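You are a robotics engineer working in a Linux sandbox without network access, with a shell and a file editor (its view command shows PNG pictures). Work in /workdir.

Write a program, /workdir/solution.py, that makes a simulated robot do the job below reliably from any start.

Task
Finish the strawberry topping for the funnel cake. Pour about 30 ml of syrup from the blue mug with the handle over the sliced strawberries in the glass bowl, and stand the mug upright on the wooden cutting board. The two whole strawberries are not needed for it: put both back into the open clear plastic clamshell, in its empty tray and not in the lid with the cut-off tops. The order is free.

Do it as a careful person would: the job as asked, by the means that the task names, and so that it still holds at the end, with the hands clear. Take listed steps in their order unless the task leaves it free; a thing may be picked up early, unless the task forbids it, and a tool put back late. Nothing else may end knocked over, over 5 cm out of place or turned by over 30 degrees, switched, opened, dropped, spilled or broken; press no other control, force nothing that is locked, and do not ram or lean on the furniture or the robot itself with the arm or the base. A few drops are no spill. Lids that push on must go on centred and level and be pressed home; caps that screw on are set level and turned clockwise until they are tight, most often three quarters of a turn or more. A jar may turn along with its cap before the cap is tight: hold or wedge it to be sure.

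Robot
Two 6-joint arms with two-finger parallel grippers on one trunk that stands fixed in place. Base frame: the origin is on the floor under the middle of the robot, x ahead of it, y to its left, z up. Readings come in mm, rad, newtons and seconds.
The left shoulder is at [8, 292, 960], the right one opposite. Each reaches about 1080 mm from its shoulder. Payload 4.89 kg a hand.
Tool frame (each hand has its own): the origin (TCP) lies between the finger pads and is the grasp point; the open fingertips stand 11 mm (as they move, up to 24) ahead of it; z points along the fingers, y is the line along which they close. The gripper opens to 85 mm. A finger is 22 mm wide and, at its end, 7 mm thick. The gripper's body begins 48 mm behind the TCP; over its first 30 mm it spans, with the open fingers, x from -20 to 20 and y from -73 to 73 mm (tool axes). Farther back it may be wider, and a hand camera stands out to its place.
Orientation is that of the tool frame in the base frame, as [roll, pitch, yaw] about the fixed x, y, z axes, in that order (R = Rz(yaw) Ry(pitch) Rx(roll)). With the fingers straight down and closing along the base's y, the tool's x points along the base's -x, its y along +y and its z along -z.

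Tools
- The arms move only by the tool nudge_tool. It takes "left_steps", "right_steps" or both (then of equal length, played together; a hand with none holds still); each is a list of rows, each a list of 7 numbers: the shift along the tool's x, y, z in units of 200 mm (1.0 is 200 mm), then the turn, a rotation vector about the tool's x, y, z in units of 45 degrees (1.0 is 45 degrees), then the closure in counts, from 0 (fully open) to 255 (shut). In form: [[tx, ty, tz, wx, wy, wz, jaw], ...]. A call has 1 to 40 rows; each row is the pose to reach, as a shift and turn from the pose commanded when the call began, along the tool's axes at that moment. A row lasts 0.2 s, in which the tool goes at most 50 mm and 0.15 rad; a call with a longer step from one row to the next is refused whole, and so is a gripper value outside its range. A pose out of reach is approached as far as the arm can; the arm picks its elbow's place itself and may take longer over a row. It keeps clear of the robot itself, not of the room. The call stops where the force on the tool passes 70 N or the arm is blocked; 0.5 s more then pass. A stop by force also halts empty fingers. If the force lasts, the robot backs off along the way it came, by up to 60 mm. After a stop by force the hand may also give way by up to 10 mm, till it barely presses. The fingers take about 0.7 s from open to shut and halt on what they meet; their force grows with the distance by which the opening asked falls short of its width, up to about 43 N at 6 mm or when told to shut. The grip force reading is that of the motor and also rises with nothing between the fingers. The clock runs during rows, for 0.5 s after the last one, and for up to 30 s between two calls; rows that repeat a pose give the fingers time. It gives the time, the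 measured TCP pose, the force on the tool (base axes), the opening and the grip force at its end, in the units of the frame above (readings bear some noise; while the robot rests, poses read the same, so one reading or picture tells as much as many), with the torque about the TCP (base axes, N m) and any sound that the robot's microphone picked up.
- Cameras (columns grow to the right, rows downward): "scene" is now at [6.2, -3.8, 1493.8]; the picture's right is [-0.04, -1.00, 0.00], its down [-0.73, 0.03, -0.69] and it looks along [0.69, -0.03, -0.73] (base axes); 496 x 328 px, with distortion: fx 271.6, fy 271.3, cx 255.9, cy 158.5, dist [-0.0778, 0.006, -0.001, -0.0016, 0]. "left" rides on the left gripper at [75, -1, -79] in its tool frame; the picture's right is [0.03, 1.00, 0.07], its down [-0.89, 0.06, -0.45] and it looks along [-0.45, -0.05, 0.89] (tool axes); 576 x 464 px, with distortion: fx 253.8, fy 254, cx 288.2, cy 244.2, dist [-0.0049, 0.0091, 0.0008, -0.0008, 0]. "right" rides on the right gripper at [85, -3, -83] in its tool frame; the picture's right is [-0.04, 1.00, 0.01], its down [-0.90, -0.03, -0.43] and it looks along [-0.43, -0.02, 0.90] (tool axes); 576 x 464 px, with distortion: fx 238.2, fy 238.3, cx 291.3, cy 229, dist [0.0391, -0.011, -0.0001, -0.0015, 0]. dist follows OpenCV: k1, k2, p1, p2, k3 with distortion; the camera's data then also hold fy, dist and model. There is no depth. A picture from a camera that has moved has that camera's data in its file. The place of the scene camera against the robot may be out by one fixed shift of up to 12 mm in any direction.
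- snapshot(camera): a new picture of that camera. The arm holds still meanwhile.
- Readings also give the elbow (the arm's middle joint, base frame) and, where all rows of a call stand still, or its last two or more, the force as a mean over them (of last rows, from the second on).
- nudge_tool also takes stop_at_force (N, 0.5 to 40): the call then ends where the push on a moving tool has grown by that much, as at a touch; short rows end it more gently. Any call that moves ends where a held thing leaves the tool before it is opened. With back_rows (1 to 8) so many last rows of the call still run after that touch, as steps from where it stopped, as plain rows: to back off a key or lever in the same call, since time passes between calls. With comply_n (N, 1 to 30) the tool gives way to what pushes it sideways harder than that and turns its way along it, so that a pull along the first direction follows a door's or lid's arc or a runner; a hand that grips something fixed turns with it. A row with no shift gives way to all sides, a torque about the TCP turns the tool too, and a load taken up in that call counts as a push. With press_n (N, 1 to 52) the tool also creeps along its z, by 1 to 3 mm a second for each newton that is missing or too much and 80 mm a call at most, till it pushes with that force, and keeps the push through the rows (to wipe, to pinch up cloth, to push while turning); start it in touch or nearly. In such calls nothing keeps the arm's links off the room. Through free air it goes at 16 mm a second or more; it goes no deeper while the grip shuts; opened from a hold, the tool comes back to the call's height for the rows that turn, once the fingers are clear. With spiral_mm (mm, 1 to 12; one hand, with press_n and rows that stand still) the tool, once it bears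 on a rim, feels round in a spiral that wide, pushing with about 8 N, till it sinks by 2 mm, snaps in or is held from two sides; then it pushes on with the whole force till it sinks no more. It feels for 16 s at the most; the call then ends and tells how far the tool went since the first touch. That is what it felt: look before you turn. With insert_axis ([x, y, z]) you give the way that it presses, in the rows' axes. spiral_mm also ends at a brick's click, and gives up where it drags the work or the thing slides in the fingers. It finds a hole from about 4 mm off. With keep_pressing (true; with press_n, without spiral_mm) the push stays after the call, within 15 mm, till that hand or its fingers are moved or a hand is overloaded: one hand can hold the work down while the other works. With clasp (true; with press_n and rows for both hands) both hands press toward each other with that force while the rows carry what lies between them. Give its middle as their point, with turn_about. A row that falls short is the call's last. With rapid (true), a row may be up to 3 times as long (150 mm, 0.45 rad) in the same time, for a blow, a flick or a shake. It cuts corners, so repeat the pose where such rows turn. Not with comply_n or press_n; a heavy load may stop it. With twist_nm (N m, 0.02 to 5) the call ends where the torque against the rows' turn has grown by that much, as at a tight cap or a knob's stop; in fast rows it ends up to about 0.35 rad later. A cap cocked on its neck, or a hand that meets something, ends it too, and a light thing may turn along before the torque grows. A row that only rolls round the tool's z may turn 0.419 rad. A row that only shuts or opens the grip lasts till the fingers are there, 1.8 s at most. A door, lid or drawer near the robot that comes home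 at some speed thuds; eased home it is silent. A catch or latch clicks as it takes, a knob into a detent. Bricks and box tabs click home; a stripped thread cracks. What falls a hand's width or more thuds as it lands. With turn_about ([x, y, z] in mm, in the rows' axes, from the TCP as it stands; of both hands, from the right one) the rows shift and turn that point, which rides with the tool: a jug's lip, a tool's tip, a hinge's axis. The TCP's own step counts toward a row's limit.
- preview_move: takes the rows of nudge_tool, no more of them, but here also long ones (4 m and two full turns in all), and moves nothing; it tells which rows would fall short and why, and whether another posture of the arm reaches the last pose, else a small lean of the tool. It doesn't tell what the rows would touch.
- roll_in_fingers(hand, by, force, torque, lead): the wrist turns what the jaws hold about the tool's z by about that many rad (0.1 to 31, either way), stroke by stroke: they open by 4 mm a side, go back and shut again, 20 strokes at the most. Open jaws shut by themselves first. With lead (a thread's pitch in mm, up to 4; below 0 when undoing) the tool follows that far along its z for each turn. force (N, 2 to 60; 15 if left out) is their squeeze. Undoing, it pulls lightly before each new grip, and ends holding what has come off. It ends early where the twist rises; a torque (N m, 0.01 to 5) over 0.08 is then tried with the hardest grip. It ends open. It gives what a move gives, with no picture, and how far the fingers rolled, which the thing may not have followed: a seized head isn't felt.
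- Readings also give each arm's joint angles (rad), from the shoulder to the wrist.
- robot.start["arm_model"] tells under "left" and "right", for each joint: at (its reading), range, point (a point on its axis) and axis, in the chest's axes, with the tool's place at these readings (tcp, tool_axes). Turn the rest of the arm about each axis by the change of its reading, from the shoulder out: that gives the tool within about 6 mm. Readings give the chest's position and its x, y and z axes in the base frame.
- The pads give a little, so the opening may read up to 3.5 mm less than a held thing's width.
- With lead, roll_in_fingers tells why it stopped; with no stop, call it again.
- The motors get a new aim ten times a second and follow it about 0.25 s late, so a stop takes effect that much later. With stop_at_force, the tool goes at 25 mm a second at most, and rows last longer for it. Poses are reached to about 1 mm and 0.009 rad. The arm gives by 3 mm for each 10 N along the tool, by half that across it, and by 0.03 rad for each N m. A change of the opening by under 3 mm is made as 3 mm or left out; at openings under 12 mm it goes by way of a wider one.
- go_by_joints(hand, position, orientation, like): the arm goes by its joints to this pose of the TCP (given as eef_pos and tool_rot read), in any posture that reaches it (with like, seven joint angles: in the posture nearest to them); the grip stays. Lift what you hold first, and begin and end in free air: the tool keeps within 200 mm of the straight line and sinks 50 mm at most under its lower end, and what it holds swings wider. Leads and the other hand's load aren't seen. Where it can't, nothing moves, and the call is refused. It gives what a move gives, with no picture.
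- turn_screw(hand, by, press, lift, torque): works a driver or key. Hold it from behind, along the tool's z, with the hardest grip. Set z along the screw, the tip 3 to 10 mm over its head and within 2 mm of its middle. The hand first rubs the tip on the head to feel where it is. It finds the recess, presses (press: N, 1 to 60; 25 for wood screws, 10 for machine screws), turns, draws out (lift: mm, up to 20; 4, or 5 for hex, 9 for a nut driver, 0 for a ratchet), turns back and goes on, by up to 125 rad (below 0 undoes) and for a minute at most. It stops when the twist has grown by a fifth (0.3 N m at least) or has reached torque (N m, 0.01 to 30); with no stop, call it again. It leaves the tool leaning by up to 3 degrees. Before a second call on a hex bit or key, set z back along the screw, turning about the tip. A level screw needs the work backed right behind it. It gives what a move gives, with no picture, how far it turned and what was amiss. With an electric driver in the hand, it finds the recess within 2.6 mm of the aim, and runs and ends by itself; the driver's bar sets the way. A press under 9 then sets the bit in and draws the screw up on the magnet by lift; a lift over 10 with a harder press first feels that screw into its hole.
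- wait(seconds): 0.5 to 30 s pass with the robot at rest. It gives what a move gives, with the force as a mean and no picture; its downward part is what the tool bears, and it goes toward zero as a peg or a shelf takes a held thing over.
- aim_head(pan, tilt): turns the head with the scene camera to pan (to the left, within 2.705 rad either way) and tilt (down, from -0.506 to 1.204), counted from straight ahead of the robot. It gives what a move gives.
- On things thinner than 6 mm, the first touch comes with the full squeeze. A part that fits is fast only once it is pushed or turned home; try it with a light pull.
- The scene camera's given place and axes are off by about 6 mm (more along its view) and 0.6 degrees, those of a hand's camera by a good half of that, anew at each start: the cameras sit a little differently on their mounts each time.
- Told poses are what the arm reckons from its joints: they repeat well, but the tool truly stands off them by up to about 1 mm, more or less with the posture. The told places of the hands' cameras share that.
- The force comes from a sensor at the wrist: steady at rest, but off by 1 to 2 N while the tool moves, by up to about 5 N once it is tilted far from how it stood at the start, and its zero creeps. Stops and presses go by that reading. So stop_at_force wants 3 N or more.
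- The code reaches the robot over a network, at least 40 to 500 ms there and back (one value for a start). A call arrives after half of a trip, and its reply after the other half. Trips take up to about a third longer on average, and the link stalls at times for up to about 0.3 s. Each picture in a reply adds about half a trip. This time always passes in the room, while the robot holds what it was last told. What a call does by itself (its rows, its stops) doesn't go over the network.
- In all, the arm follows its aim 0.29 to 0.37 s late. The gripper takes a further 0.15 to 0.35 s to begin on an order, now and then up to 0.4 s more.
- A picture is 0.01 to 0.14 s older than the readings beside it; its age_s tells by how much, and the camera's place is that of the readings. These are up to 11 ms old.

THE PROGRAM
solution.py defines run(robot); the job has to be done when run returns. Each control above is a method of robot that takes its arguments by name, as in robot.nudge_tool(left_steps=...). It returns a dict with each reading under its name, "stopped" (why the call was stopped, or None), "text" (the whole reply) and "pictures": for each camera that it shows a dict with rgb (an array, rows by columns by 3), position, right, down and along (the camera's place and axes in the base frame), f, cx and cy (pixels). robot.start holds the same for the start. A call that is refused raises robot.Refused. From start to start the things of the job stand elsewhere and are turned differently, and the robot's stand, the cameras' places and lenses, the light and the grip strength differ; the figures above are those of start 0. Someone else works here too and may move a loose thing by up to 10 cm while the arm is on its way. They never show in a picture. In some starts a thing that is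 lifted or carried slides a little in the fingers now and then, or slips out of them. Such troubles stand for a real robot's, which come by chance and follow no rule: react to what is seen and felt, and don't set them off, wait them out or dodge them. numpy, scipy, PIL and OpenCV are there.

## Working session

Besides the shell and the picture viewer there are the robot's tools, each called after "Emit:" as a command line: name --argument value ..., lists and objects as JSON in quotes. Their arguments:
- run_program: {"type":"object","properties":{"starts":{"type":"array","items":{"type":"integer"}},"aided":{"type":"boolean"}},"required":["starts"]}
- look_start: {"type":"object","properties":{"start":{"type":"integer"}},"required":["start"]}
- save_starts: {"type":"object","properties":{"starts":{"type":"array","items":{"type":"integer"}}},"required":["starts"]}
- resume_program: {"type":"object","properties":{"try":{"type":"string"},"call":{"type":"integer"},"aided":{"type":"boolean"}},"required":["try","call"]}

Start 0 reads:
time_s: 0.0
left_eef_pos: [355.5, 156.3, 1292.6]
left_tool_rot: [-3.141, 0.0, 3.141]
left_force: [0.0, 0.0, 0.0]
left_torque: [0.0, 0.0, 0.0]
left_finger_gap: 85.1
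left_gripper_force: 0.1
left_joint angles: [0.384, -0.202, 0.0, 1.358, 1.155, 1.571, 0.384]
left_elbow: [-22.0, 446.0, 1376.1]
right_eef_pos: [363.4, -135.6, 1267.5]
right_tool_rot: [-3.141, 0.0, 3.141]
right_force: [0.0, 0.0, 0.0]
right_torque: [0.0, 0.0, 0.0]
right_finger_gap: 85.1
right_gripper_force: 0.1
right_joint angles: [0.424, -0.178, 0.0, 1.408, 1.229, 1.571, 0.424]
right_elbow: [-12.1, -445.0, 1378.0]
chest position: [0.0, -0.0, 959.9]
chest axes: [[1.0, 0.0002, 0.0], [-0.0002, 1.0, 0.0], [0.0, 0.0, 1.0]]
head pan, tilt: [-0.04, 0.813]
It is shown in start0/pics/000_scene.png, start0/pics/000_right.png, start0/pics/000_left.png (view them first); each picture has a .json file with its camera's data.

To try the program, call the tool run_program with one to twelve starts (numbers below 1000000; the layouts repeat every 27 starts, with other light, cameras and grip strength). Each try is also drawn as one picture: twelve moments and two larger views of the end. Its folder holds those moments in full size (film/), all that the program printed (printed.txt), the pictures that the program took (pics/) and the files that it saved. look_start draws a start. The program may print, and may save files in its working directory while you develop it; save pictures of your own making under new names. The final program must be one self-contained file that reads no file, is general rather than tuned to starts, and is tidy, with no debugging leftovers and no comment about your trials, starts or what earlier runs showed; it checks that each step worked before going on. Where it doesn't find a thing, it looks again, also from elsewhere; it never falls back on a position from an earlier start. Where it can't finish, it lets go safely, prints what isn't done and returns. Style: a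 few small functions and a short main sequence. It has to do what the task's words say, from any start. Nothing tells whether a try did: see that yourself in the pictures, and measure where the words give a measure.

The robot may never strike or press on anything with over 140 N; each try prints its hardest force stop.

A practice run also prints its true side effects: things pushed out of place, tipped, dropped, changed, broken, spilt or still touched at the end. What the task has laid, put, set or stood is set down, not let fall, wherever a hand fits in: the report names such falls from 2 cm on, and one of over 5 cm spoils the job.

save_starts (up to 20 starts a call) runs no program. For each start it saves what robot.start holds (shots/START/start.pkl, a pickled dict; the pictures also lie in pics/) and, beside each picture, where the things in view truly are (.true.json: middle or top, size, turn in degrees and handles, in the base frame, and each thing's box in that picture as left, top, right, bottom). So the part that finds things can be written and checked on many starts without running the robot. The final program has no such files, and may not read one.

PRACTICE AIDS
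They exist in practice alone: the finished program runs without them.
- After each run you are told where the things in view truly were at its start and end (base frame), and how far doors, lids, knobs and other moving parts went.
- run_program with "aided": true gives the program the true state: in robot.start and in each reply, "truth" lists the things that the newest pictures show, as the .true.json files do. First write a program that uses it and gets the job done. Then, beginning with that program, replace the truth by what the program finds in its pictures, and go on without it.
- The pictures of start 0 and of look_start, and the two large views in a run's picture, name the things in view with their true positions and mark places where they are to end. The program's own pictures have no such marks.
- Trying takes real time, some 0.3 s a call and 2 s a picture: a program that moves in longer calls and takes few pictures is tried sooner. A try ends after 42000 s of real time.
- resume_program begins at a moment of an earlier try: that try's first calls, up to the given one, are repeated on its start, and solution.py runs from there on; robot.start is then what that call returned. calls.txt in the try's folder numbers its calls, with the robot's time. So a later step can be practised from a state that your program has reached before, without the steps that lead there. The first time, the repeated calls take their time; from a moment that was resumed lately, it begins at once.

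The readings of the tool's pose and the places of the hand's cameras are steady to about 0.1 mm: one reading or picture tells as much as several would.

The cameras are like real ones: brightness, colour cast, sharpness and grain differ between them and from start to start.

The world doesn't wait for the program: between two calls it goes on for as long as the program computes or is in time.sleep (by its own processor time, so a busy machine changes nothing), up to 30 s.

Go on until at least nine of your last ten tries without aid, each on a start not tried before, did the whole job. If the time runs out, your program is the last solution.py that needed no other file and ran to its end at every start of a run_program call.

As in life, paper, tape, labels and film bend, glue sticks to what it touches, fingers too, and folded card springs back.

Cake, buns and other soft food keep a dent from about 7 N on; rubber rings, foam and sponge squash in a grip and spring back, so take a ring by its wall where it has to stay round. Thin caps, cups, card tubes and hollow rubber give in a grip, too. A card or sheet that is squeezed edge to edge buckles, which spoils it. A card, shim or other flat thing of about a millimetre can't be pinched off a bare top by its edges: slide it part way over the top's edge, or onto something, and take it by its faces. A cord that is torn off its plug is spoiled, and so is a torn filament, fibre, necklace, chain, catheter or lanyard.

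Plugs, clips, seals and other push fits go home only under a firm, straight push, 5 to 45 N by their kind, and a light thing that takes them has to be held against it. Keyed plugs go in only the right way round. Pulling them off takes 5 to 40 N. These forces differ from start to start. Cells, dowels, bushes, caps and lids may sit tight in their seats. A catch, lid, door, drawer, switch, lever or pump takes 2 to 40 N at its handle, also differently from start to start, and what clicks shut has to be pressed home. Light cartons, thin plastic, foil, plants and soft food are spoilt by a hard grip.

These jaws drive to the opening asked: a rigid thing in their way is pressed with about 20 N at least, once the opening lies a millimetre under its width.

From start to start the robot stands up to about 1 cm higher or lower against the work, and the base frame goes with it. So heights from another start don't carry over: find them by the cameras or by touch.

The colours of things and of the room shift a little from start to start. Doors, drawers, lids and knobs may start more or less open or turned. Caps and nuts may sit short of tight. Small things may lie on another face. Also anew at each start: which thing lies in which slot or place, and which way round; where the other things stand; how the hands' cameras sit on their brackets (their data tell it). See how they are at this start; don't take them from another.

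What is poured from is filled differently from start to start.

```bash
cd /workdir; ls -laR . | head -50; cat start0/pics/*.json; nproc; free -g; python3 -c "import cv2, scipy, numpy; print(cv2.__version__, scipy.__version__, numpy.__version__)"; pip list 2>/dev/null
```

```text
.:
total 16
drwxr-xr-x  4 agent agent 4096 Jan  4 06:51 .
drwxr-xr-x 22 root  root  4096 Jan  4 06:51 ..
drwxr-xr-x  2 agent agent 4096 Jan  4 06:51 pics
drwxr-xr-x  3 agent agent 4096 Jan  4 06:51 start0

./pics:
total 8
drwxr-xr-x 2 agent agent 4096 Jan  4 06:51 .
drwxr-xr-x 4 agent agent 4096 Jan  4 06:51 ..

./start0:
total 12
drwxr-xr-x 3 agent agent 4096 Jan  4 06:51 .
drwxr-xr-x 4 agent agent 4096 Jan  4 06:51 ..
drwxr-xr-x 2 agent agent 4096 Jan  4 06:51 pics

./start0/pics:
total 904
drwxr-xr-x 2 agent agent   4096 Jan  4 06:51 .
drwxr-xr-x 3 agent agent   4096 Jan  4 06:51 ..
-rw-r--r-- 1 agent agent    275 Jan  1  1970 000_left.json
-rw-r--r-- 1 agent agent 296258 Jan  1  1970 000_left.png
-rw-r--r-- 1 agent agent    276 Jan  1  1970 000_right.json
-rw-r--r-- 1 agent agent 368162 Jan  1  1970 000_right.png
-rw-r--r-- 1 agent agent    271 Jan  1  1970 000_scene.json
-rw-r--r-- 1 agent agent 234871 Jan  1  1970 000_scene.png
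{"position": [280.1, 156.0, 1372.0], "right": [-0.0259, 0.997, -0.0722], "down": [0.8917, 0.0557, 0.4493], "along": [0.452, -0.0527, -0.8905], "f": 253.8, "cx": 288.2, "cy": 244.2, "fy": 254.0, "dist": [-0.0049, 0.0091, 0.0008, -0.0008, 0], "model": "radial", "age_s": 0.079}{"position": [278.6, -137.9, 1349.6], "right": [0.037, 0.9993, -0.0104], "down": [0.9047, -0.0292, 0.425], "along": [0.4244, -0.0252, -0.9051], "f": 238.2, "cx": 291.3, "cy": 229.0, "fy": 238.3, "dist": [0.0391, -0.011, -0.0001, -0.0015, 0], "model": "radial", "age_s": 0.107}{"position": [6.2, -3.8, 1493.8], "right": [-0.0405, -0.9992, 0.0], "down": [-0.7254, 0.0294, -0.6877], "along": [0.6871, -0.0279, -0.726], "f": 271.6, "cx": 255.9, "cy": 158.5, "fy": 271.3, "dist": [-0.0778, 0.006, -0.001, -0.0016, 0], "model": "radial", "age_s": 0.097}2
               total        used        free      shared  buff/cache   available
Mem:               3           0           3           0           0           3
Swap:              0           0           0
4.12.0 1.16.1 2.3.5
```

View /workdir/start0/pics/000_scene.png

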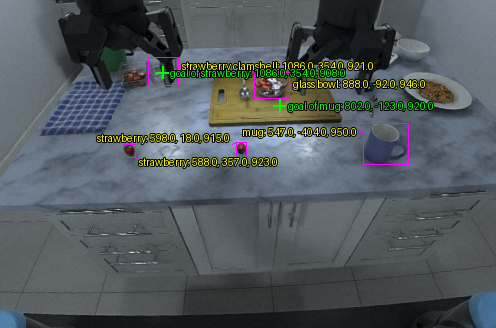

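View /workdir/start0/pics/000_right.png

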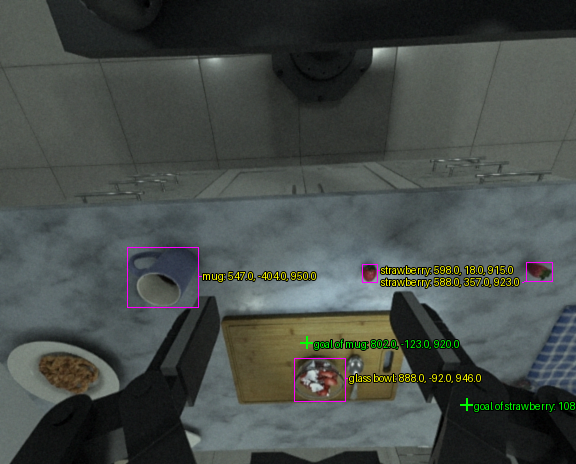

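View /workdir/start0/pics/000_left.png

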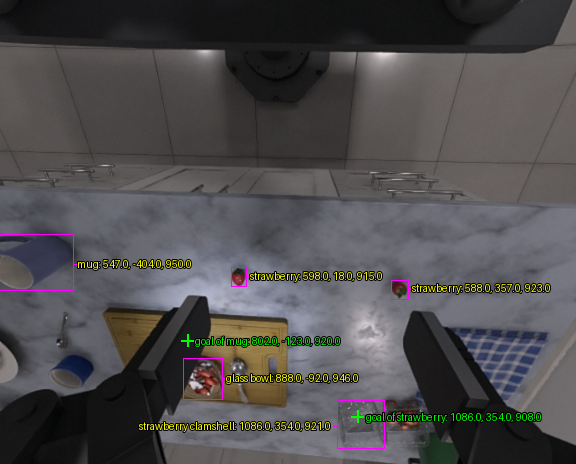

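Emit:
save_starts --starts '[0,1,2,3,4,5,6,7,8,9,10,11,12,13,14,15,16]'

```text
shots/0: start.pkl, pics/000_scene.true.json, pics/000_right.true.json, pics/000_left.true.json
shots/1: start.pkl, pics/000_scene.true.json, pics/000_right.true.json, pics/000_left.true.json
shots/2: start.pkl, pics/000_scene.true.json, pics/000_right.true.json, pics/000_left.true.json
shots/3: start.pkl, pics/000_scene.true.json, pics/000_right.true.json, pics/000_left.true.json
shots/4: start.pkl, pics/000_scene.true.json, pics/000_right.true.json, pics/000_left.true.json
shots/5: start.pkl, pics/000_scene.true.json, pics/000_right.true.json, pics/000_left.true.json
shots/6: start.pkl, pics/000_scene.true.json, pics/000_right.true.json, pics/000_left.true.json
shots/7: start.pkl, pics/000_scene.true.json, pics/000_right.true.json, pics/000_left.true.json
shots/8: start.pkl, pics/000_scene.true.json, pics/000_right.true.json, pics/000_left.true.json
shots/9: start.pkl, pics/000_scene.true.json, pics/000_right.true.json, pics/000_left.true.json
shots/10: start.pkl, pics/000_scene.true.json, pics/000_right.true.json, pics/000_left.true.json
shots/11: start.pkl, pics/000_scene.true.json, pics/000_right.true.json, pics/000_left.true.json
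shots/12: start.pkl, pics/000_scene.true.json, pics/000_right.true.json, pics/000_left.true.json
shots/13: start.pkl, pics/000_scene.true.json, pics/000_right.true.json, pics/000_left.true.json
shots/14: start.pkl, pics/000_scene.true.json, pics/000_right.true.json, pics/000_left.true.json
shots/15: start.pkl, pics/000_scene.true.json, pics/000_right.true.json, pics/000_left.true.json
shots/16: start.pkl, pics/000_scene.true.json, pics/000_right.true.json, pics/000_left.true.json
```

```bash
cd /workdir; ls shots/0 shots/0/pics; cat shots/0/pics/000_scene.true.json; echo; python3 -c "
import pickle
d=pickle.load(open('shots/0/start.pkl','rb'))
for k,v in d.items():
    if k=='pictures':
        for c,p in v.items(): print(c,{a:(b if a!='rgb' else b.shape) for a,b in p.items()})
    else: print(k,':',v)
"
```

```text
shots/0:
pics
start.pkl

shots/0/pics:
000_left.json
000_left.png
000_left.true.json
000_right.json
000_right.png
000_right.true.json
000_scene.json
000_scene.png
000_scene.true.json
{"time_s": 0.0, "things": [{"name": "mug", "centre": [547.0, -404.0, 950.0], "size": [116.0, 78.0, 95.0], "yaw": -129.0, "tilt": 0, "foot_top_z": [902.0, 997.0], "handles": [[513.0, -446.0, 958.0]], "box": [363, 123, 408, 164]}, {"name": "glass bowl", "centre": [888.0, -92.0, 946.0], "size": [126.0, 126.0, 50.0], "yaw": -89.0, "tilt": 0, "foot_top_z": [920.0, 971.0], "box": [254, 72, 289, 98]}, {"name": "cutting board", "top": [802.0, -123.0, 920.0], "size": [320.0, 124.0], "yaw": -89.0}, {"name": "strawberry", "centre": [598.0, 18.0, 915.0], "size": [30.0, 27.0, 43.0], "yaw": -89.0, "tilt": 85, "foot_top_z": [898.0, 931.0], "box": [236, 142, 246, 155]}, {"name": "strawberry clamshell", "centre": [1086.0, 354.0, 921.0], "size": [120.0, 184.0, 37.0], "yaw": 104.0, "tilt": 0, "foot_top_z":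 [902.0, 940.0], "box": [148, 57, 178, 85]}, {"name": "strawberry", "centre": [588.0, 357.0, 923.0], "size": [30.0, 27.0, 42.0], "yaw": 79.0, "tilt": 0, "foot_top_z": [902.0, 944.0], "box": [123, 144, 135, 157]}]}
stopped : None
text : time_s: 0.0
left_eef_pos: [355.5, 156.3, 1292.6]
left_tool_rot: [-3.141, 0.0, 3.141]
left_force: [0.0, 0.0, 0.0]
left_torque: [0.0, 0.0, 0.0]
left_finger_gap: 85.1
left_gripper_force: 0.1
left_joint angles: [0.384, -0.202, 0.0, 1.358, 1.155, 1.571, 0.384]
left_elbow: [-22.0, 446.0, 1376.1]
right_eef_pos: [363.4, -135.6, 1267.5]
right_tool_rot: [-3.141, 0.0, 3.141]
right_force: [0.0, 0.0, 0.0]
right_torque: [0.0, 0.0, 0.0]
right_finger_gap: 85.1
right_gripper_force: 0.1
right_joint angles: [0.424, -0.178, 0.0, 1.408, 1.229, 1.571, 0.424]
right_elbow: [-12.1, -445.0, 1378.0]
chest position: [0.0, -0.0, 959.9]
chest axes: [[1.0, 0.0002, 0.0], [-0.0002, 1.0, 0.0], [0.0, 0.0, 1.0]]
head pan, tilt: [-0.04, 0.813]
time_s : 0.0
left_eef_pos : [355.5, 156.3, 1292.6]
left_tool_rot : [-3.141, 0.0, 3.141]
left_force : [0.0, 0.0, 0.0]
left_torque : [0.0, 0.0, 0.0]
left_finger_gap : 85.1
left_gripper_force : 0.1
left_joint angles : [0.384, -0.202, 0.0, 1.358, 1.155, 1.571, 0.384]
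left_elbow : [-22.0, 446.0, 1376.1]
right_eef_pos : [363.4, -135.6, 1267.5]
right_tool_rot : [-3.141, 0.0, 3.141]
right_force : [0.0, 0.0, 0.0]
right_torque : [0.0, 0.0, 0.0]
right_finger_gap : 85.1
right_gripper_force : 0.1
right_joint angles : [0.424, -0.178, 0.0, 1.408, 1.229, 1.571, 0.424]
right_elbow : [-12.1, -445.0, 1378.0]
chest position : [0.0, -0.0, 959.9]
chest axes : [[1.0, 0.0002, 0.0], [-0.0002, 1.0, 0.0], [0.0, 0.0, 1.0]]
head pan, tilt : [-0.04, 0.813]
scene {'position': array([   6.2,   -3.8, 1493.8]), 'right': array([-0.0405, -0.9992,  0.    ]), 'down': array([-0.7254,  0.0294, -0.6877]), 'along': array([ 0.6871, -0.0279, -0.726 ]), 'f': 271.6, 'cx': 255.9, 'cy': 158.5, 'fy': 271.3, 'dist': array([-0.0778,  0.006 , -0.001 , -0.0016,  0.    ]), 'model': 'radial', 'age_s': 0.097, 'rgb': (328, 496, 3)}
right {'position': array([ 278.6, -137.9, 1349.6]), 'right': array([ 0.037 ,  0.9993, -0.0104]), 'down': array([ 0.9047, -0.0292,  0.425 ]), 'along': array([ 0.4244, -0.0252, -0.9051]), 'f': 238.2, 'cx': 291.3, 'cy': 229.0, 'fy': 238.3, 'dist': array([ 0.0391, -0.011 , -0.0001, -0.0015,  0.    ]), 'model': 'radial', 'age_s': 0.107, 'rgb': (464, 576, 3)}
left {'position': array([ 280.1,  156. , 1372. ]), 'right': array([-0.0259,  0.997 , -0.0722]), 'down': array([0.8917, 0.0557, 0.4493]), 'along': array([ 0.452 , -0.0527, -0.8905]), 'f': 253.8, 'cx': 288.2, 'cy': 244.2, 'fy': 254.0, 'dist': array([-0.0049,  0.0091,  0.0008, -0.0008,  0.    ]), 'model': 'radial', 'age_s': 0.079, 'rgb': (464, 576, 3)}
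arm_model : {'left': {'at': [0.3838, -0.20333, 0.0, 1.35804, 1.15506, 1.57097, 0.38432], 'range': [[-2.96706, 2.96706], [-1.65806, 1.95477], [0.0, 0.0], [0.03491, 2.86234], [-1.15192, 4.76475], [-2.96706, 2.96706], [-3.05433, 3.05433]], 'point': [[60.0, 420.0, 0.0], [8.3, 292.0, 0.0], [8.3, 292.0, 0.0], [-22.2, 445.6, 416.2], [310.3, 311.4, 574.7], [262.7, 193.6, 574.7], [355.5, 156.2, 474.7]], 'axis': [[0.0, 0.0, -1.0], [0.3745, 0.9272, 0.0], [0.0, 0.0, 0.0], [0.3745, 0.9272, 0.0], [-0.3745, -0.9272, 0.0], [0.9272, -0.3745, 0.0004], [-0.0004, 0.0, 1.0]], 'slides': [False, False, False, False, False, False, False], 'tcp': [355.5, 156.2, 332.7], 'tool_axes': [[-1.0, -0.0005, -0.0004], [-0.0005, 1.0, 0.0], [0.0004, 0.0, -1.0]]}, 'right': {'at': [0.42481, -0.1789, 0.0, 1.40848, 1.22924, 1.57027, 0.42446], 'range': [[-2.96706, 2.96706], [-1.65806, 1.95477], [0.0, 0.0], [0.03491, 2.86234], [-1.15192, 4.76475], [-2.96706, 2.96706], [-3.05433, 3.05433]], 'point': [[60.0, -420.0, 0.0], [3.1, -294.3, 0.0], [3.1, -294.3, 0.0], [-11.8, -444.8, 418.2], [324.8, -292.5, 549.4], [272.5, -176.8, 549.4], [363.5, -135.6, 449.3]], 'axis': [[0.0, 0.0, 1.0], [-0.4122, 0.9111, 0.0], [0.0, 0.0, 0.0], [-0.4122, 0.9111, 0.0], [0.4122, -0.9111, 0.0], [-0.9111, -0.4122, 0.0005], [-0.0007, 0.0003, -1.0]], 'slides': [False, False, False, False, False, False, False], 'tcp': [363.4, -135.5, 307.3], 'tool_axes': [[-1.0, -0.0004, 0.0007], [-0.0004, 1.0, 0.0003], [-0.0007, 0.0003, -1.0]]}}
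```

```bash
cd /workdir; mkdir -p dev; python3 -c "
import pickle,cv2,numpy as np
ims=[]
for s in range(16):
    d=pickle.load(open(f'shots/{s}/start.pkl','rb'))
    im=d['pictures']['scene']['rgb'][:,:,::-1].copy()
    print(im.shape)
    im=cv2.resize(im,(496,328))
    cv2.putText(im,str(s),(5,320),0,0.8,(0,255,255),2)
    ims.append(im)
cv2.imwrite('dev/m.png',np.vstack([np.hstack(ims[i*4:i*4+4]) for i in range(4)]))
"
```

```text
(328, 496, 3)
(328, 496, 3)
(328, 496, 3)
(328, 496, 3)
(328, 496, 3)
(328, 496, 3)
(328, 496, 3)
(328, 496, 3)
(328, 496, 3)
(328, 496, 3)
(328, 496, 3)
(328, 496, 3)
(328, 496, 3)
(328, 496, 3)
(328, 496, 3)
(328, 496, 3)
```

View /workdir/dev/m.png

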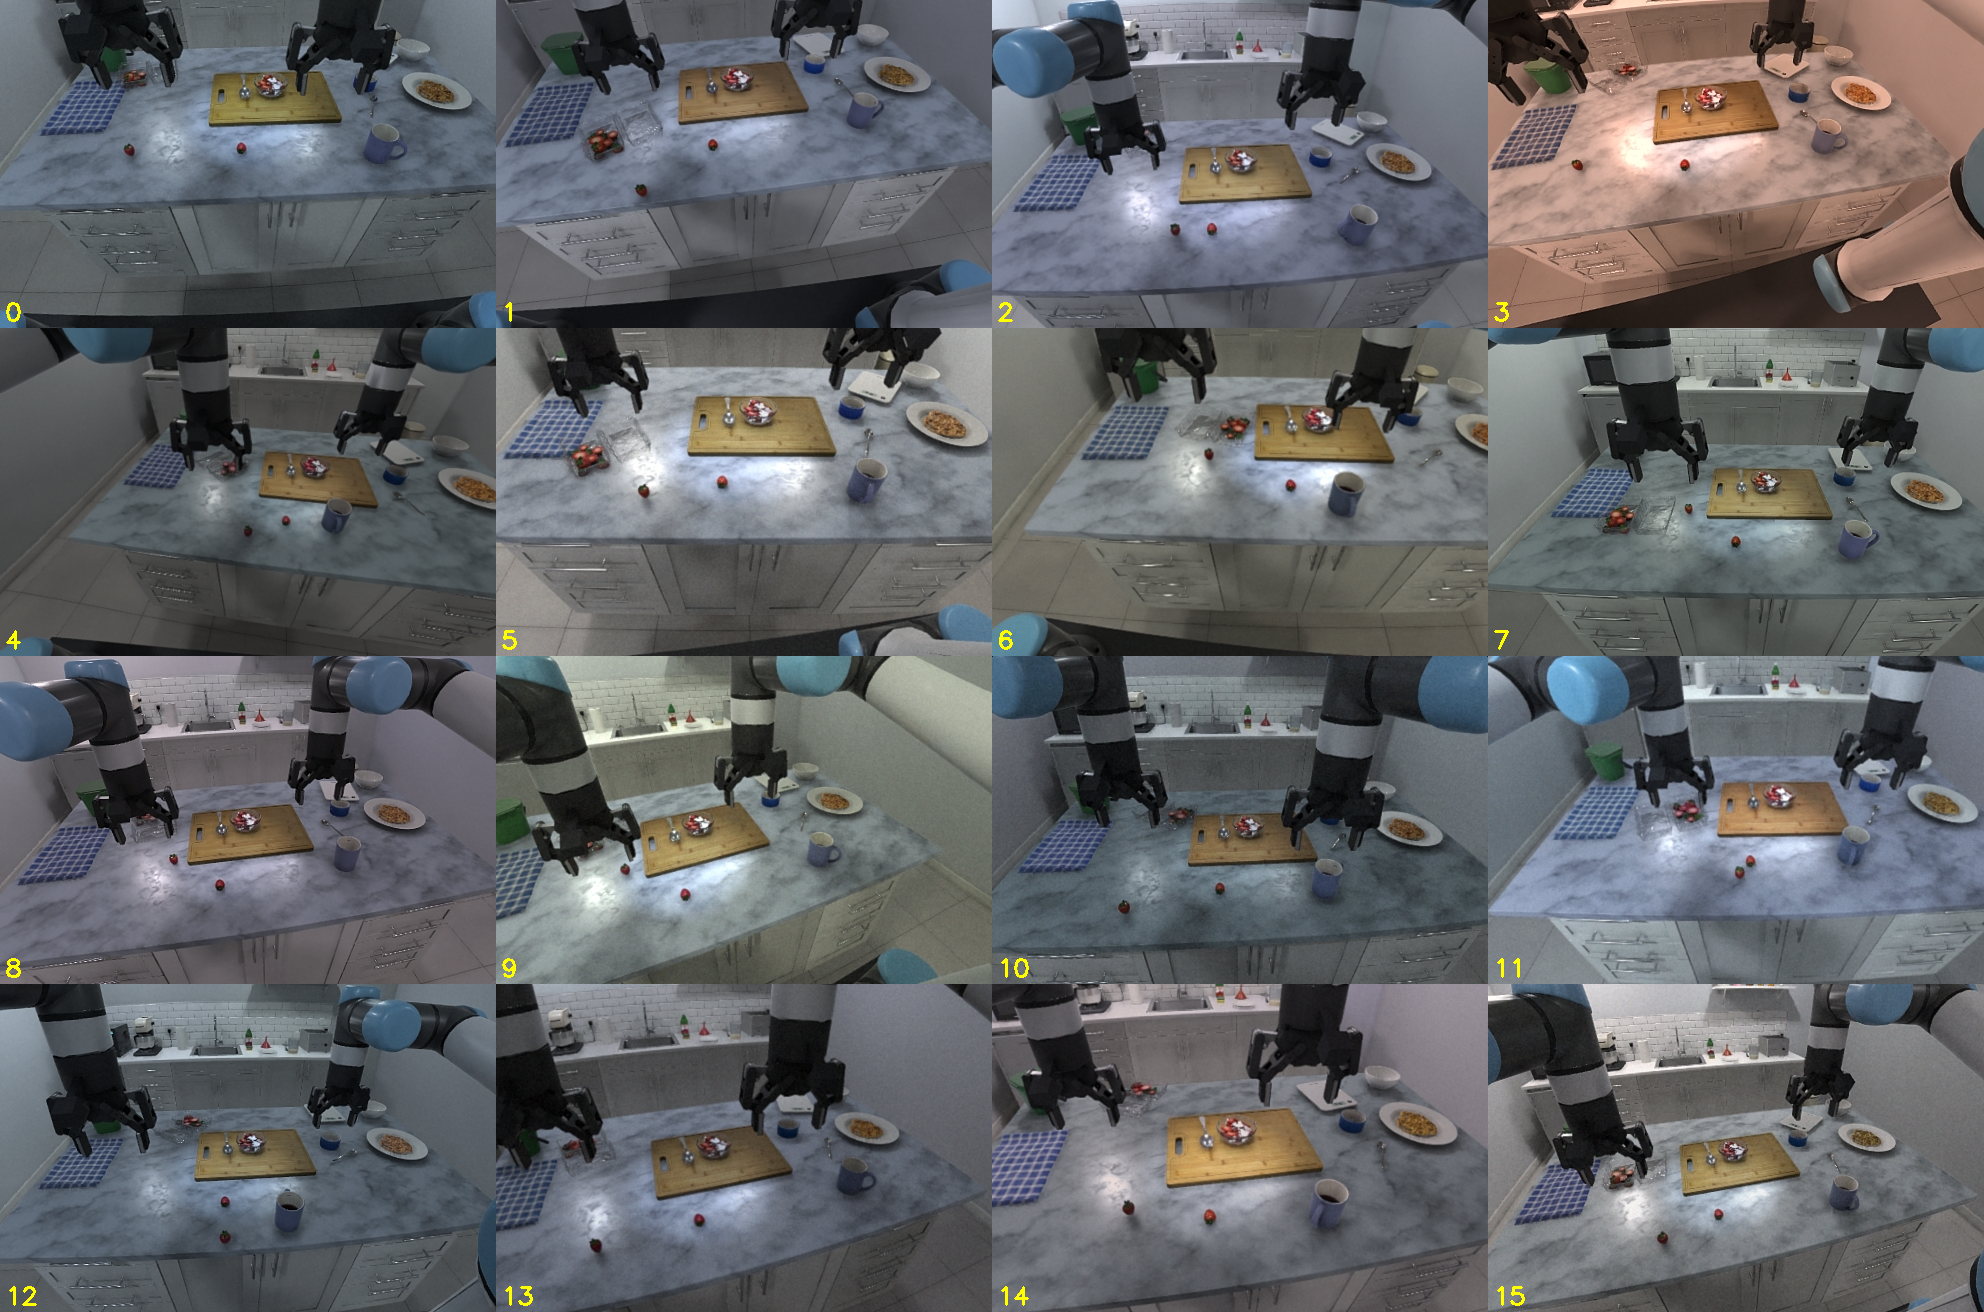

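```bash
cd /workdir; cat > dev/tab.py <<'E'
import json,glob,pickle,os,sys
for s in sorted(int(x) for x in os.listdir('shots')):
    T={}
    for c in ['scene','left','right']:
        for t in json.load(open(f'shots/{s}/pics/000_{c}.true.json'))['things']:
            t.pop('box',None)
            T[json.dumps(t)]=t
    d=pickle.load(open(f'shots/{s}/start.pkl','rb'))
    print(s,d['left_eef_pos'],d['right_eef_pos'],d['head pan, tilt'],d['chest position'],[round(p['f']) for p in d['pictures'].values()])
    for t in sorted(T.values(),key=lambda t:t['name']):
        print('    ',' '.join(str(v) for v in t.values()))
E
python3 dev/tab.py
```

```text
0 [355.5, 156.3, 1292.6] [363.4, -135.6, 1267.5] [-0.04, 0.813] [0.0, -0.0, 959.9] [272, 238, 254]
     cutting board [802.0, -123.0, 920.0] [320.0, 124.0] -89.0
     glass bowl [888.0, -92.0, 946.0] [126.0, 126.0, 50.0] -89.0 0 [920.0, 971.0]
     mug [547.0, -404.0, 950.0] [116.0, 78.0, 95.0] -129.0 0 [902.0, 997.0] [[513.0, -446.0, 958.0]]
     strawberry [598.0, 18.0, 915.0] [30.0, 27.0, 43.0] -89.0 85 [898.0, 931.0]
     strawberry [588.0, 357.0, 923.0] [30.0, 27.0, 42.0] 79.0 0 [902.0, 944.0]
     strawberry clamshell [1086.0, 354.0, 921.0] [120.0, 184.0, 37.0] 104.0 0 [902.0, 940.0]
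1 [445.1, 164.3, 1207.3] [441.0, -175.8, 1257.3] [-0.096, 0.862] [0.1, -0.2, 960.0] [262, 251, 207]
     clamshell lid [633.0, 388.0, 905.0] [[607.0, 441.0, 927.0]] turns [-0.9, -0.44, 0.0] [661.0, 331.0, 929.0] 180.0 [0.0, 180.0]
     cutting board [778.0, -102.0, 910.0] [320.0, 124.0] -87.0
     glass bowl [863.0, -68.0, 935.0] [126.0, 126.0, 50.0] -87.0 0 [910.0, 960.0]
     mug [634.0, -481.0, 939.0] [116.0, 78.0, 95.0] -90.0 0 [892.0, 987.0] [[633.0, -534.0, 947.0]]
     strawberry [569.0, 32.0, 904.0] [30.0, 27.0, 43.0] -87.0 85 [888.0, 921.0]
     strawberry [407.0, 223.0, 913.0] [30.0, 27.0, 42.0] -158.0 0 [892.0, 933.0]
     strawberry clamshell [688.0, 274.0, 910.0] [120.0, 184.0, 37.0] 116.0 0 [892.0, 929.0]
     strawberry top [589.0, 332.0, 902.0] [36.0, 32.0, 16.0] 96.0 0 [894.0, 910.0]
     strawberry top [562.0, 383.0, 904.0] [33.0, 30.0, 14.0] 99.0 15 [893.0, 915.0]
     strawberry top [586.0, 390.0, 913.0] [47.0, 35.0, 21.0] 81.0 36 [888.0, 938.0]
     strawberry top [607.0, 366.0, 902.0] [37.0, 33.0, 16.0] 100.0 180 [894.0, 910.0]
     strawberry top [644.0, 356.0, 902.0] [34.0, 30.0, 17.0] 107.0 180 [894.0, 911.0]
     strawberry top [622.0, 403.0, 903.0] [48.0, 36.0, 18.0] 86.0 180 [894.0, 912.0]
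     strawberry top [645.0, 388.0, 898.0] [30.0, 24.0, 9.0] 163.0 0 [894.0, 903.0]
     strawberry top [667.0, 405.0, 899.0] [27.0, 24.0, 11.0] 107.0 180 [894.0, 904.0]
2 [462.9, 104.3, 1200.8] [405.1, -247.0, 1297.8] [-0.192, 0.632] [0.0, 0.1, 959.9] [258, 218, 228]
     cutting board [706.0, -221.0, 914.0] [320.0, 124.0] -97.0
     glass bowl [796.0, -201.0, 940.0] [126.0, 126.0, 50.0] -97.0 0 [914.0, 965.0]
     mug [414.0, -450.0, 944.0] [116.0, 78.0, 95.0] 93.0 0 [896.0, 991.0] [[411.0, -397.0, 952.0]]
     strawberry [522.0, -54.0, 909.0] [30.0, 27.0, 43.0] -97.0 85 [892.0, 925.0]
     strawberry [525.0, 52.0, 917.0] [30.0, 27.0, 42.0] 3.0 0 [896.0, 938.0]
     strawberry clamshell [1033.0, 179.0, 915.0] [120.0, 184.0, 37.0] 19.0 0 [896.0, 933.0]
3 [346.5, 174.9, 1304.1] [498.2, -256.8, 1213.3] [-0.274, 0.887] [0.1, 0.1, 960.2] [229, 257, 204]
     cutting board [683.0, -138.0, 920.0] [320.0, 124.0] -95.0
     glass bowl [772.0, -117.0, 946.0] [126.0, 126.0, 50.0] -95.0 0 [920.0, 971.0]
     mug [446.0, -458.0, 950.0] [116.0, 78.0, 95.0] -139.0 0 [902.0, 997.0] [[406.0, -493.0, 958.0]]
     strawberry [494.0, 22.0, 915.0] [30.0, 27.0, 43.0] -95.0 85 [898.0, 931.0]
     strawberry [574.0, 364.0, 923.0] [30.0, 27.0, 42.0] 0.0 0 [902.0, 944.0]
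     strawberry clamshell [1097.0, 326.0, 921.0] [120.0, 184.0, 37.0] -50.0 0 [902.0, 939.0]
     strawberry slice [734.0, -154.0, 966.0] [17.0, 30.0, 5.0] -126.0 63 [956.0, 977.0]
     strawberry slice [731.0, -110.0, 960.0] [29.0, 25.0, 8.0] -5.0 41 [945.0, 975.0]
     strawberry slice [758.0, -149.0, 961.0] [21.0, 32.0, 6.0] 6.0 28 [949.0, 972.0]
     strawberry slice [756.0, -116.0, 956.0] [31.0, 29.0, 8.0] -6.0 14 [947.0, 965.0]
     strawberry slice [743.0, -95.0, 958.0] [19.0, 34.0, 6.0] 152.0 8 [953.0, 963.0]
     strawberry slice [778.0, -150.0, 958.0] [29.0, 26.0, 9.0] -37.0 23 [947.0, 969.0]
     strawberry slice [769.0, -112.0, 962.0] [28.0, 29.0, 9.0] -87.0 18 [952.0, 972.0]
     strawberry slice [786.0, -128.0, 962.0] [33.0, 33.0, 6.0] 122.0 2 [958.0, 965.0]
     strawberry slice [796.0, -146.0, 956.0] [27.0, 25.0, 9.0] -52.0 30 [945.0, 967.0]
     teaspoon [592.0, -481.0, 909.0] [140.0, 29.0, 14.0] 22.0 0 [902.0, 917.0] [[574.0, -488.0, 909.0]]
4 [377.0, 91.8, 1241.6] [504.1, -245.4, 1214.8] [0.068, 0.714] [0.2, -0.0, 960.0] [221, 238, 252]
     cutting board [730.0, -265.0, 911.0] [320.0, 124.0] -95.0
     glass bowl [819.0, -244.0, 936.0] [126.0, 126.0, 50.0] -95.0 0 [911.0, 962.0]
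     mug [519.0, -262.0, 941.0] [116.0, 78.0, 95.0] 169.0 0 [893.0, 988.0] [[466.0, -252.0, 949.0]]
     strawberry [542.0, -104.0, 906.0] [30.0, 27.0, 43.0] -95.0 85 [889.0, 922.0]
     strawberry [473.0, 27.0, 914.0] [30.0, 27.0, 42.0] 144.0 0 [893.0, 935.0]
     strawberry clamshell [927.0, 220.0, 912.0] [120.0, 184.0, 37.0] -133.0 0 [893.0, 930.0]
     strawberry slice [781.0, -281.0, 957.0] [17.0, 30.0, 5.0] -126.0 63 [947.0, 968.0]
     strawberry slice [778.0, -237.0, 951.0] [29.0, 25.0, 8.0] -5.0 41 [936.0, 966.0]
     strawberry slice [791.0, -222.0, 949.0] [19.0, 34.0, 6.0] 152.0 8 [944.0, 954.0]
     strawberry slice [805.0, -276.0, 952.0] [21.0, 32.0, 6.0] 6.0 28 [940.0, 963.0]
     strawberry slice [803.0, -243.0, 947.0] [31.0, 29.0, 8.0] -6.0 14 [938.0, 956.0]
     strawberry slice [816.0, -239.0, 953.0] [28.0, 29.0, 9.0] -87.0 18 [943.0, 963.0]
     strawberry slice [806.0, -209.0, 943.0] [30.0, 31.0, 8.0] -52.0 12 [935.0, 951.0]
     strawberry slice [821.0, -216.0, 950.0] [33.0, 34.0, 6.0] 105.0 11 [943.0, 956.0]
     strawberry slice [825.0, -277.0, 949.0] [29.0, 26.0, 9.0] -37.0 23 [938.0, 959.0]
     strawberry slice [833.0, -255.0, 953.0] [33.0, 33.0, 6.0] 122.0 2 [949.0, 956.0]
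5 [453.0, 140.4, 1221.4] [387.2, -274.5, 1282.3] [-0.127, 0.827] [0.1, 0.2, 960.0] [291, 254, 245]
     clamshell lid [704.0, 341.0, 923.0] [[679.0, 393.0, 944.0]] turns [-0.9, -0.43, -0.01] [731.0, 283.0, 947.0] 180.0 [0.0, 180.0]
     cutting board [727.0, -228.0, 926.0] [320.0, 124.0] -97.0
     glass bowl [817.0, -209.0, 952.0] [126.0, 126.0, 50.0] -97.0 0 [926.0, 977.0]
     mug [448.0, -424.0, 956.0] [116.0, 78.0, 95.0] 157.0 0 [908.0, 1003.0] [[399.0, -403.0, 964.0]]
     strawberry [544.0, -61.0, 921.0] [30.0, 27.0, 43.0] -97.0 85 [904.0, 937.0]
     strawberry [520.0, 148.0, 929.0] [30.0, 27.0, 42.0] 56.0 0 [908.0, 950.0]
     strawberry clamshell [759.0, 226.0, 928.0] [120.0, 184.0, 37.0] 116.0 1 [908.0, 948.0]
     strawberry top [660.0, 284.0, 919.0] [36.0, 32.0, 16.0] 96.0 1 [910.0, 927.0]
     strawberry top [634.0, 337.0, 918.0] [33.0, 30.0, 14.0] 95.0 1 [910.0, 925.0]
     strawberry top [659.0, 343.0, 930.0] [47.0, 35.0, 21.0] 79.0 36 [906.0, 955.0]
     strawberry top [679.0, 318.0, 919.0] [37.0, 33.0, 16.0] 99.0 179 [911.0, 928.0]
     strawberry top [716.0, 308.0, 920.0] [34.0, 30.0, 17.0] 107.0 179 [911.0, 929.0]
     strawberry top [695.0, 355.0, 920.0] [48.0, 36.0, 18.0] 84.0 179 [911.0, 930.0]
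6 [349.9, 167.8, 1304.5] [451.7, -145.2, 1207.4] [0.098, 0.806] [0.2, 0.0, 959.9] [278, 196, 241]
     cutting board [783.0, -171.0, 922.0] [320.0, 124.0] -86.0
     glass bowl [868.0, -136.0, 947.0] [126.0, 126.0, 50.0] -86.0 0 [922.0, 973.0]
     mug [495.0, -182.0, 951.0] [116.0, 78.0, 95.0] -175.0 0 [904.0, 999.0] [[442.0, -187.0, 959.0]]
     strawberry [572.0, -40.0, 917.0] [30.0, 27.0, 43.0] -86.0 85 [900.0, 933.0]
     strawberry [671.0, 219.0, 925.0] [30.0, 27.0, 42.0] -112.0 0 [904.0, 946.0]
     strawberry clamshell [854.0, 290.0, 922.0] [120.0, 184.0, 37.0] -101.0 0 [904.0, 941.0]
7 [364.0, 135.1, 1283.0] [496.0, -260.8, 1246.8] [0.024, 0.632] [0.1, -0.0, 960.0] [252, 237, 260]
     cutting board [782.0, -113.0, 911.0] [320.0, 124.0] -89.0
     glass bowl [868.0, -82.0, 936.0] [126.0, 126.0, 50.0] -89.0 0 [911.0, 961.0]
     mug [560.0, -353.0, 940.0] [116.0, 78.0, 95.0] -88.0 0 [893.0, 988.0] [[562.0, -407.0, 948.0]]
     strawberry [577.0, 26.0, 905.0] [30.0, 27.0, 43.0] -89.0 85 [889.0, 922.0]
     strawberry [715.0, 204.0, 914.0] [30.0, 27.0, 42.0] -155.0 0 [893.0, 934.0]
     strawberry clamshell [683.0, 318.0, 911.0] [120.0, 184.0, 37.0] 92.0 0 [893.0, 930.0]
8 [459.9, 115.3, 1216.9] [494.6, -263.6, 1235.7] [-0.218, 0.62] [-0.1, -0.2, 960.0] [255, 255, 247]
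     cutting board [780.0, -168.0, 922.0] [320.0, 124.0] -93.0
     glass bowl [868.0, -143.0, 948.0] [126.0, 126.0, 50.0] -93.0 0 [922.0, 973.0]
     mug [605.0, -447.0, 952.0] [116.0, 78.0, 95.0] -27.0 0 [904.0, 999.0] [[653.0, -471.0, 960.0]]
     strawberry [586.0, -13.0, 917.0] [30.0, 27.0, 43.0] -93.0 85 [900.0, 933.0]
     strawberry [723.0, 133.0, 925.0] [30.0, 27.0, 42.0] -145.0 0 [904.0, 946.0]
     strawberry clamshell [945.0, 225.0, 923.0] [120.0, 184.0, 37.0] 10.0 0 [904.0, 941.0]
     strawberry slice [832.0, -181.0, 968.0] [17.0, 30.0, 5.0] -124.0 63 [958.0, 979.0]
     strawberry slice [827.0, -138.0, 962.0] [29.0, 25.0, 8.0] -3.0 41 [947.0, 977.0]
9 [384.0, 53.7, 1222.8] [409.0, -240.6, 1268.3] [-0.433, 0.583] [0.1, 0.1, 960.2] [247, 247, 238]
     cutting board [722.0, -231.0, 922.0] [320.0, 124.0] -92.0
     glass bowl [809.0, -204.0, 948.0] [126.0, 126.0, 50.0] -92.0 0 [922.0, 973.0]
     mug [473.0, -553.0, 952.0] [116.0, 78.0, 95.0] -149.0 0 [904.0, 999.0] [[427.0, -580.0, 960.0]]
     strawberry [525.0, -81.0, 917.0] [30.0, 27.0, 43.0] -92.0 85 [900.0, 933.0]
     strawberry [691.0, 84.0, 925.0] [30.0, 27.0, 42.0] 73.0 0 [904.0, 946.0]
     strawberry clamshell [988.0, 135.0, 923.0] [120.0, 184.0, 37.0] 122.0 0 [904.0, 941.0]
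10 [424.7, 209.9, 1268.3] [365.4, -131.1, 1269.6] [0.023, 0.532] [0.2, -0.0, 960.0] [271, 219, 193]
     cutting board [824.0, -60.0, 927.0] [320.0, 124.0] -85.0
     glass bowl [909.0, -23.0, 952.0] [126.0, 126.0, 50.0] -85.0 0 [927.0, 977.0]
     mug [626.0, -268.0, 956.0] [116.0, 78.0, 95.0] -54.0 0 [909.0, 1004.0] [[658.0, -311.0, 964.0]]
     strawberry [611.0, 67.0, 921.0] [30.0, 27.0, 43.0] -85.0 85 [905.0, 938.0]
     strawberry [514.0, 328.0, 929.0] [30.0, 27.0, 42.0] 106.0 0 [909.0, 950.0]
     strawberry clamshell [1095.0, 403.0, 927.0] [120.0, 184.0, 37.0] -116.0 0 [909.0, 946.0]
11 [454.0, 136.2, 1196.8] [418.8, -222.7, 1260.5] [-0.005, 0.689] [0.1, 0.1, 960.0] [268, 202, 210]
     cutting board [766.0, -152.0, 910.0] [320.0, 124.0] -89.0
     glass bowl [853.0, -122.0, 936.0] [126.0, 126.0, 50.0] -89.0 0 [910.0, 961.0]
     mug [565.0, -312.0, 940.0] [116.0, 78.0, 95.0] 159.0 0 [892.0, 987.0] [[515.0, -292.0, 948.0]]
     strawberry [563.0, -10.0, 905.0] [30.0, 27.0, 43.0] -89.0 85 [888.0, 921.0]
     strawberry [505.0, 20.0, 913.0] [30.0, 27.0, 42.0] -25.0 0 [892.0, 934.0]
     strawberry clamshell [751.0, 335.0, 911.0] [120.0, 184.0, 37.0] -68.0 0 [892.0, 929.0]
     strawberry top [763.0, 202.0, 900.0] [27.0, 24.0, 11.0] -77.0 180 [894.0, 905.0]
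     strawberry top [782.0, 182.0, 899.0] [32.0, 34.0, 9.0] -71.0 0 [894.0, 903.0]
12 [362.5, 138.6, 1287.1] [527.7, -321.9, 1215.3] [-0.141, 0.611] [-0.1, -0.1, 960.0] [249, 240, 217]
     cutting board [786.0, -195.0, 919.0] [320.0, 124.0] -93.0
     glass bowl [875.0, -171.0, 944.0] [126.0, 126.0, 50.0] -93.0 0 [919.0, 970.0]
     mug [504.0, -223.0, 949.0] [116.0, 78.0, 95.0] -9.0 0 [901.0, 996.0] [[557.0, -232.0, 957.0]]
     strawberry [592.0, -41.0, 914.0] [30.0, 27.0, 43.0] -93.0 85 [897.0, 930.0]
     strawberry [440.0, -30.0, 922.0] [30.0, 27.0, 42.0] -94.0 0 [901.0, 943.0]
     strawberry clamshell [1064.0, 169.0, 920.0] [120.0, 184.0, 37.0] -42.0 0 [901.0, 938.0]
     strawberry slice [838.0, -209.0, 965.0] [17.0, 30.0, 5.0] -124.0 63 [955.0, 976.0]
     strawberry slice [834.0, -166.0, 959.0] [29.0, 25.0, 8.0] -3.0 41 [944.0, 974.0]
     strawberry slice [862.0, -204.0, 960.0] [21.0, 32.0, 6.0] 8.0 28 [948.0, 971.0]
     strawberry slice [845.0, -150.0, 957.0] [19.0, 34.0, 6.0] 154.0 8 [952.0, 962.0]
     strawberry slice [858.0, -170.0, 955.0] [31.0, 29.0, 8.0] -4.0 14 [946.0, 964.0]
13 [350.1, 167.1, 1293.3] [348.9, -169.2, 1309.0] [-0.195, 0.595] [-0.0, -0.0, 960.2] [278, 250, 219]
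     cutting board [756.0, -149.0, 924.0] [320.0, 124.0] -84.0
     glass bowl [840.0, -111.0, 949.0] [126.0, 126.0, 50.0] -84.0 0 [924.0, 975.0]
     mug [574.0, -522.0, 954.0] [116.0, 78.0, 95.0] -138.0 0 [906.0, 1001.0] [[534.0, -558.0, 962.0]]
     strawberry [541.0, -26.0, 919.0] [30.0, 27.0, 43.0] -84.0 85 [902.0, 935.0]
     strawberry [485.0, 242.0, 927.0] [30.0, 27.0, 42.0] -176.0 0 [906.0, 948.0]
     strawberry clamshell [894.0, 346.0, 925.0] [120.0, 184.0, 37.0] 25.0 0 [906.0, 943.0]
14 [431.1, 197.5, 1234.2] [363.6, -134.6, 1300.3] [-0.094, 0.672] [-0.1, -0.1, 959.9] [289, 229, 190]
     cutting board [672.0, -131.0, 921.0] [320.0, 124.0] -87.0
     glass bowl [757.0, -97.0, 946.0] [126.0, 126.0, 50.0] -87.0 0 [921.0, 971.0]
     mug [427.0, -270.0, 950.0] [116.0, 78.0, 95.0] 134.0 0 [903.0, 998.0] [[390.0, -231.0, 958.0]]
     strawberry [463.0, 2.0, 915.0] [30.0, 27.0, 43.0] -87.0 85 [899.0, 932.0]
     strawberry [494.0, 205.0, 924.0] [30.0, 27.0, 42.0] 134.0 0 [903.0, 944.0]
     strawberry clamshell [1011.0, 304.0, 921.0] [120.0, 184.0, 37.0] -24.0 0 [903.0, 940.0]
15 [369.4, 118.8, 1249.5] [464.5, -313.4, 1274.6] [-0.237, 0.592] [-0.1, -0.1, 960.0] [235, 219, 232]
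     cutting board [734.0, -214.0, 925.0] [320.0, 124.0] -89.0
     glass bowl [820.0, -184.0, 951.0] [126.0, 126.0, 50.0] -89.0 0 [926.0, 976.0]
     mug [464.0, -487.0, 955.0] [116.0, 78.0, 95.0] -179.0 0 [908.0, 1003.0] [[410.0, -489.0, 963.0]]
     strawberry [530.0, -72.0, 920.0] [30.0, 27.0, 43.0] -89.0 85 [904.0, 937.0]
     strawberry [463.0, 103.0, 928.0] [30.0, 27.0, 42.0] 83.0 0 [908.0, 949.0]
     strawberry clamshell [828.0, 155.0, 926.0] [120.0, 184.0, 37.0] 93.0 0 [908.0, 945.0]
16 [514.8, 221.0, 1217.1] [456.5, -127.7, 1229.0] [-0.084, 0.775] [0.2, 0.1, 960.2] [278, 231, 205]
     cutting board [815.0, -108.0, 915.0] [320.0, 124.0] -84.0
     glass bowl [898.0, -70.0, 940.0] [126.0, 126.0, 50.0] -84.0 0 [915.0, 966.0]
     mug [637.0, -161.0, 945.0] [116.0, 78.0, 95.0] -55.0 0 [897.0, 992.0] [[668.0, -205.0, 953.0]]
     strawberry [599.0, 15.0, 910.0] [30.0, 27.0, 43.0] -84.0 85 [893.0, 926.0]
     strawberry [791.0, 231.0, 918.0] [30.0, 27.0, 42.0] -3.0 0 [897.0, 939.0]
     strawberry clamshell [979.0, 404.0, 916.0] [120.0, 184.0, 37.0] 139.0 0 [897.0, 936.0]
```

Emit:
look_start --start 5

```text
time_s: 0.0
left_eef_pos: [453.0, 140.4, 1221.4]
left_tool_rot: [-3.141, 0.0, 3.142]
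left_force: [0.0, 0.0, 0.0]
left_torque: [0.0, 0.0, 0.0]
left_finger_gap: 85.3
left_gripper_force: 0.0
left_joint angles: [0.337, -0.049, 0.0, 1.415, 1.367, 1.571, 0.337]
left_elbow: [38.0, 420.1, 1385.1]
right_eef_pos: [387.2, -274.5, 1282.3]
right_tool_rot: [3.14, 0.0, 3.142]
right_force: [0.0, 0.0, 0.0]
right_torque: [0.0, 0.0, 0.0]
right_finger_gap: 85.3
right_gripper_force: 0.0
right_joint angles: [0.033, -0.302, 0.0, 1.457, 1.154, 1.569, 0.035]
right_elbow: [-67.2, -416.9, 1366.1]
chest position: [0.1, 0.2, 960.0]
chest axes: [[1.0, 0.0001, 0.0], [-0.0001, 1.0, 0.0], [0.0, 0.0, 1.0]]
head pan, tilt: [-0.127, 0.827]
pictures: runs/002_start5/pics/000_scene.png, runs/002_start5/pics/000_right.png, runs/002_start5/pics/000_left.png
```

```bash
cd /workdir; cat > dev/base.py <<'E'
import numpy as np, cv2, pickle, time
from scipy.spatial.transform import Rotation as Rot

def down(yaw=0.0, lean=0.0):
    """tool pointing down; camera looks toward azimuth yaw; lean tips the fingers toward that azimuth"""
    return Rot.from_euler('z', yaw).as_matrix() @ Rot.from_euler('y', -lean).as_matrix() @ np.diag([-1., 1, -1])

class Arm:
    def __init__(s, robot, side):
        s.r, s.side, s.jaw = robot, side, 0
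        s.read(robot.start)
    def read(s, d):
        s.d = d
        s.p = np.array(d[s.side + '_eef_pos'], float)
        s.R = Rot.from_euler('xyz', d[s.side + '_tool_rot']).as_matrix()
        return d
    def rows(s, p, R, step=40, turn=0.12):
        dp = s.R.T @ (np.array(p, float) - s.p); w = Rot.from_matrix(s.R.T @ R).as_rotvec()
        n = int(max(1, np.ceil(np.linalg.norm(dp) / step), np.ceil(np.linalg.norm(w) / turn)))
        return [[*(dp * k / n / 200), *(w * k / n / (np.pi / 4)), s.jaw] for k in range(1, n + 1)]
    def go(s, p=None, R=None, step=40, turn=0.12, **kw):
        p = s.p if p is None else p; R = s.R if R is None else R
        while True:
            rows = s.rows(p, R, step, turn)
            d = s.read(s.r.nudge_tool(**{s.side + '_steps': [[float(x) for x in r] for r in rows[:40]]}, **kw))
            if len(rows) <= 40 or d['stopped']: break
        print(s.side, 'go', np.round(p), 'err', np.round(s.p - p, 1), round(Rot.from_matrix(s.R.T @ R).magnitude(), 3), d['stopped'], d[s.side + '_joint angles'], d[s.side + '_force'], list(d['pictures']))
        return d
    def grip(s, jaw, n=1):
        s.jaw = jaw
        d = s.read(s.r.nudge_tool(**{s.side + '_steps': [[0, 0, 0, 0, 0, 0, jaw]] * n}))
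        print('grip', jaw, d[s.side + '_finger_gap'], d[s.side + '_gripper_force'], d[s.side + '_force'])
        return d
def truth(robot, name):
    return [t for t in robot.start['truth'] if t['name'] == name]
E
cat > dev/e1.py <<'E'
def run(robot):
    print(robot.start['truth'])
    L, R = Arm(robot, 'left'), Arm(robot, 'right')
    mug = np.array(truth(robot, 'mug')[0]['centre']); cl = np.array(truth(robot, 'strawberry clamshell')[0]['centre'])
    bowl = np.array(truth(robot, 'glass bowl')[0]['centre'])
    z0 = truth(robot, 'mug')[0]['foot_top_z'][0]
    d = L.go([400, 650, 1250], down(0)); print(d['text'])
    R.go([400, -650, 1250], down(0))
    print(robot.aim_head(pan=0, tilt=0.7)['text'])
    d = robot.snapshot(camera='scene'); print(d['text'], d['truth'])
    R.go([*mug[:2], z0 + 220], down(0)); robot.snapshot(camera='right')
    R.go([*mug[:2], z0 + 130], down(0)); d = robot.snapshot(camera='right'); print(d['truth'])
    R.go([mug[0] + 60, mug[1], z0 + 130], down(0)); robot.snapshot(camera='right')
    R.go([*bowl[:2], z0 + 220], down(0)); robot.snapshot(camera='right')
    R.go([*bowl[:2], z0 + 120], down(0)); d = robot.snapshot(camera='right'); print(d['truth'])
    R.go([500, -500, 1200], down(0))
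    L.go([cl[0], cl[1] + 50, z0 + 220], down(0)); robot.snapshot(camera='left')
    L.go([cl[0], cl[1] + 50, z0 + 120], down(0)); d = robot.snapshot(camera='left'); print(d['truth'])
    L.go([cl[0] - 100, cl[1] + 50, z0 + 150], down(0, 0.4)); robot.snapshot(camera='left')
    for b in truth(robot, 'strawberry'):
        L.go([*b['centre'][:2], z0 + 100], down(0)); robot.snapshot(camera='left')
    for j in [50, 100, 130, 150, 160, 170, 180, 200, 230, 255]: L.grip(j)
    robot.snapshot(camera='left')
    print(robot.wait(seconds=2)['text'])
    print(robot.preview_move(left_steps=[[-1,0,0,0,0,0,0],[-2,0,0,0,0,0,0],[-3,0,0,0,0,0,0]]))
E
cat dev/base.py dev/e1.py > solution.py
```

```text
(no output)
```

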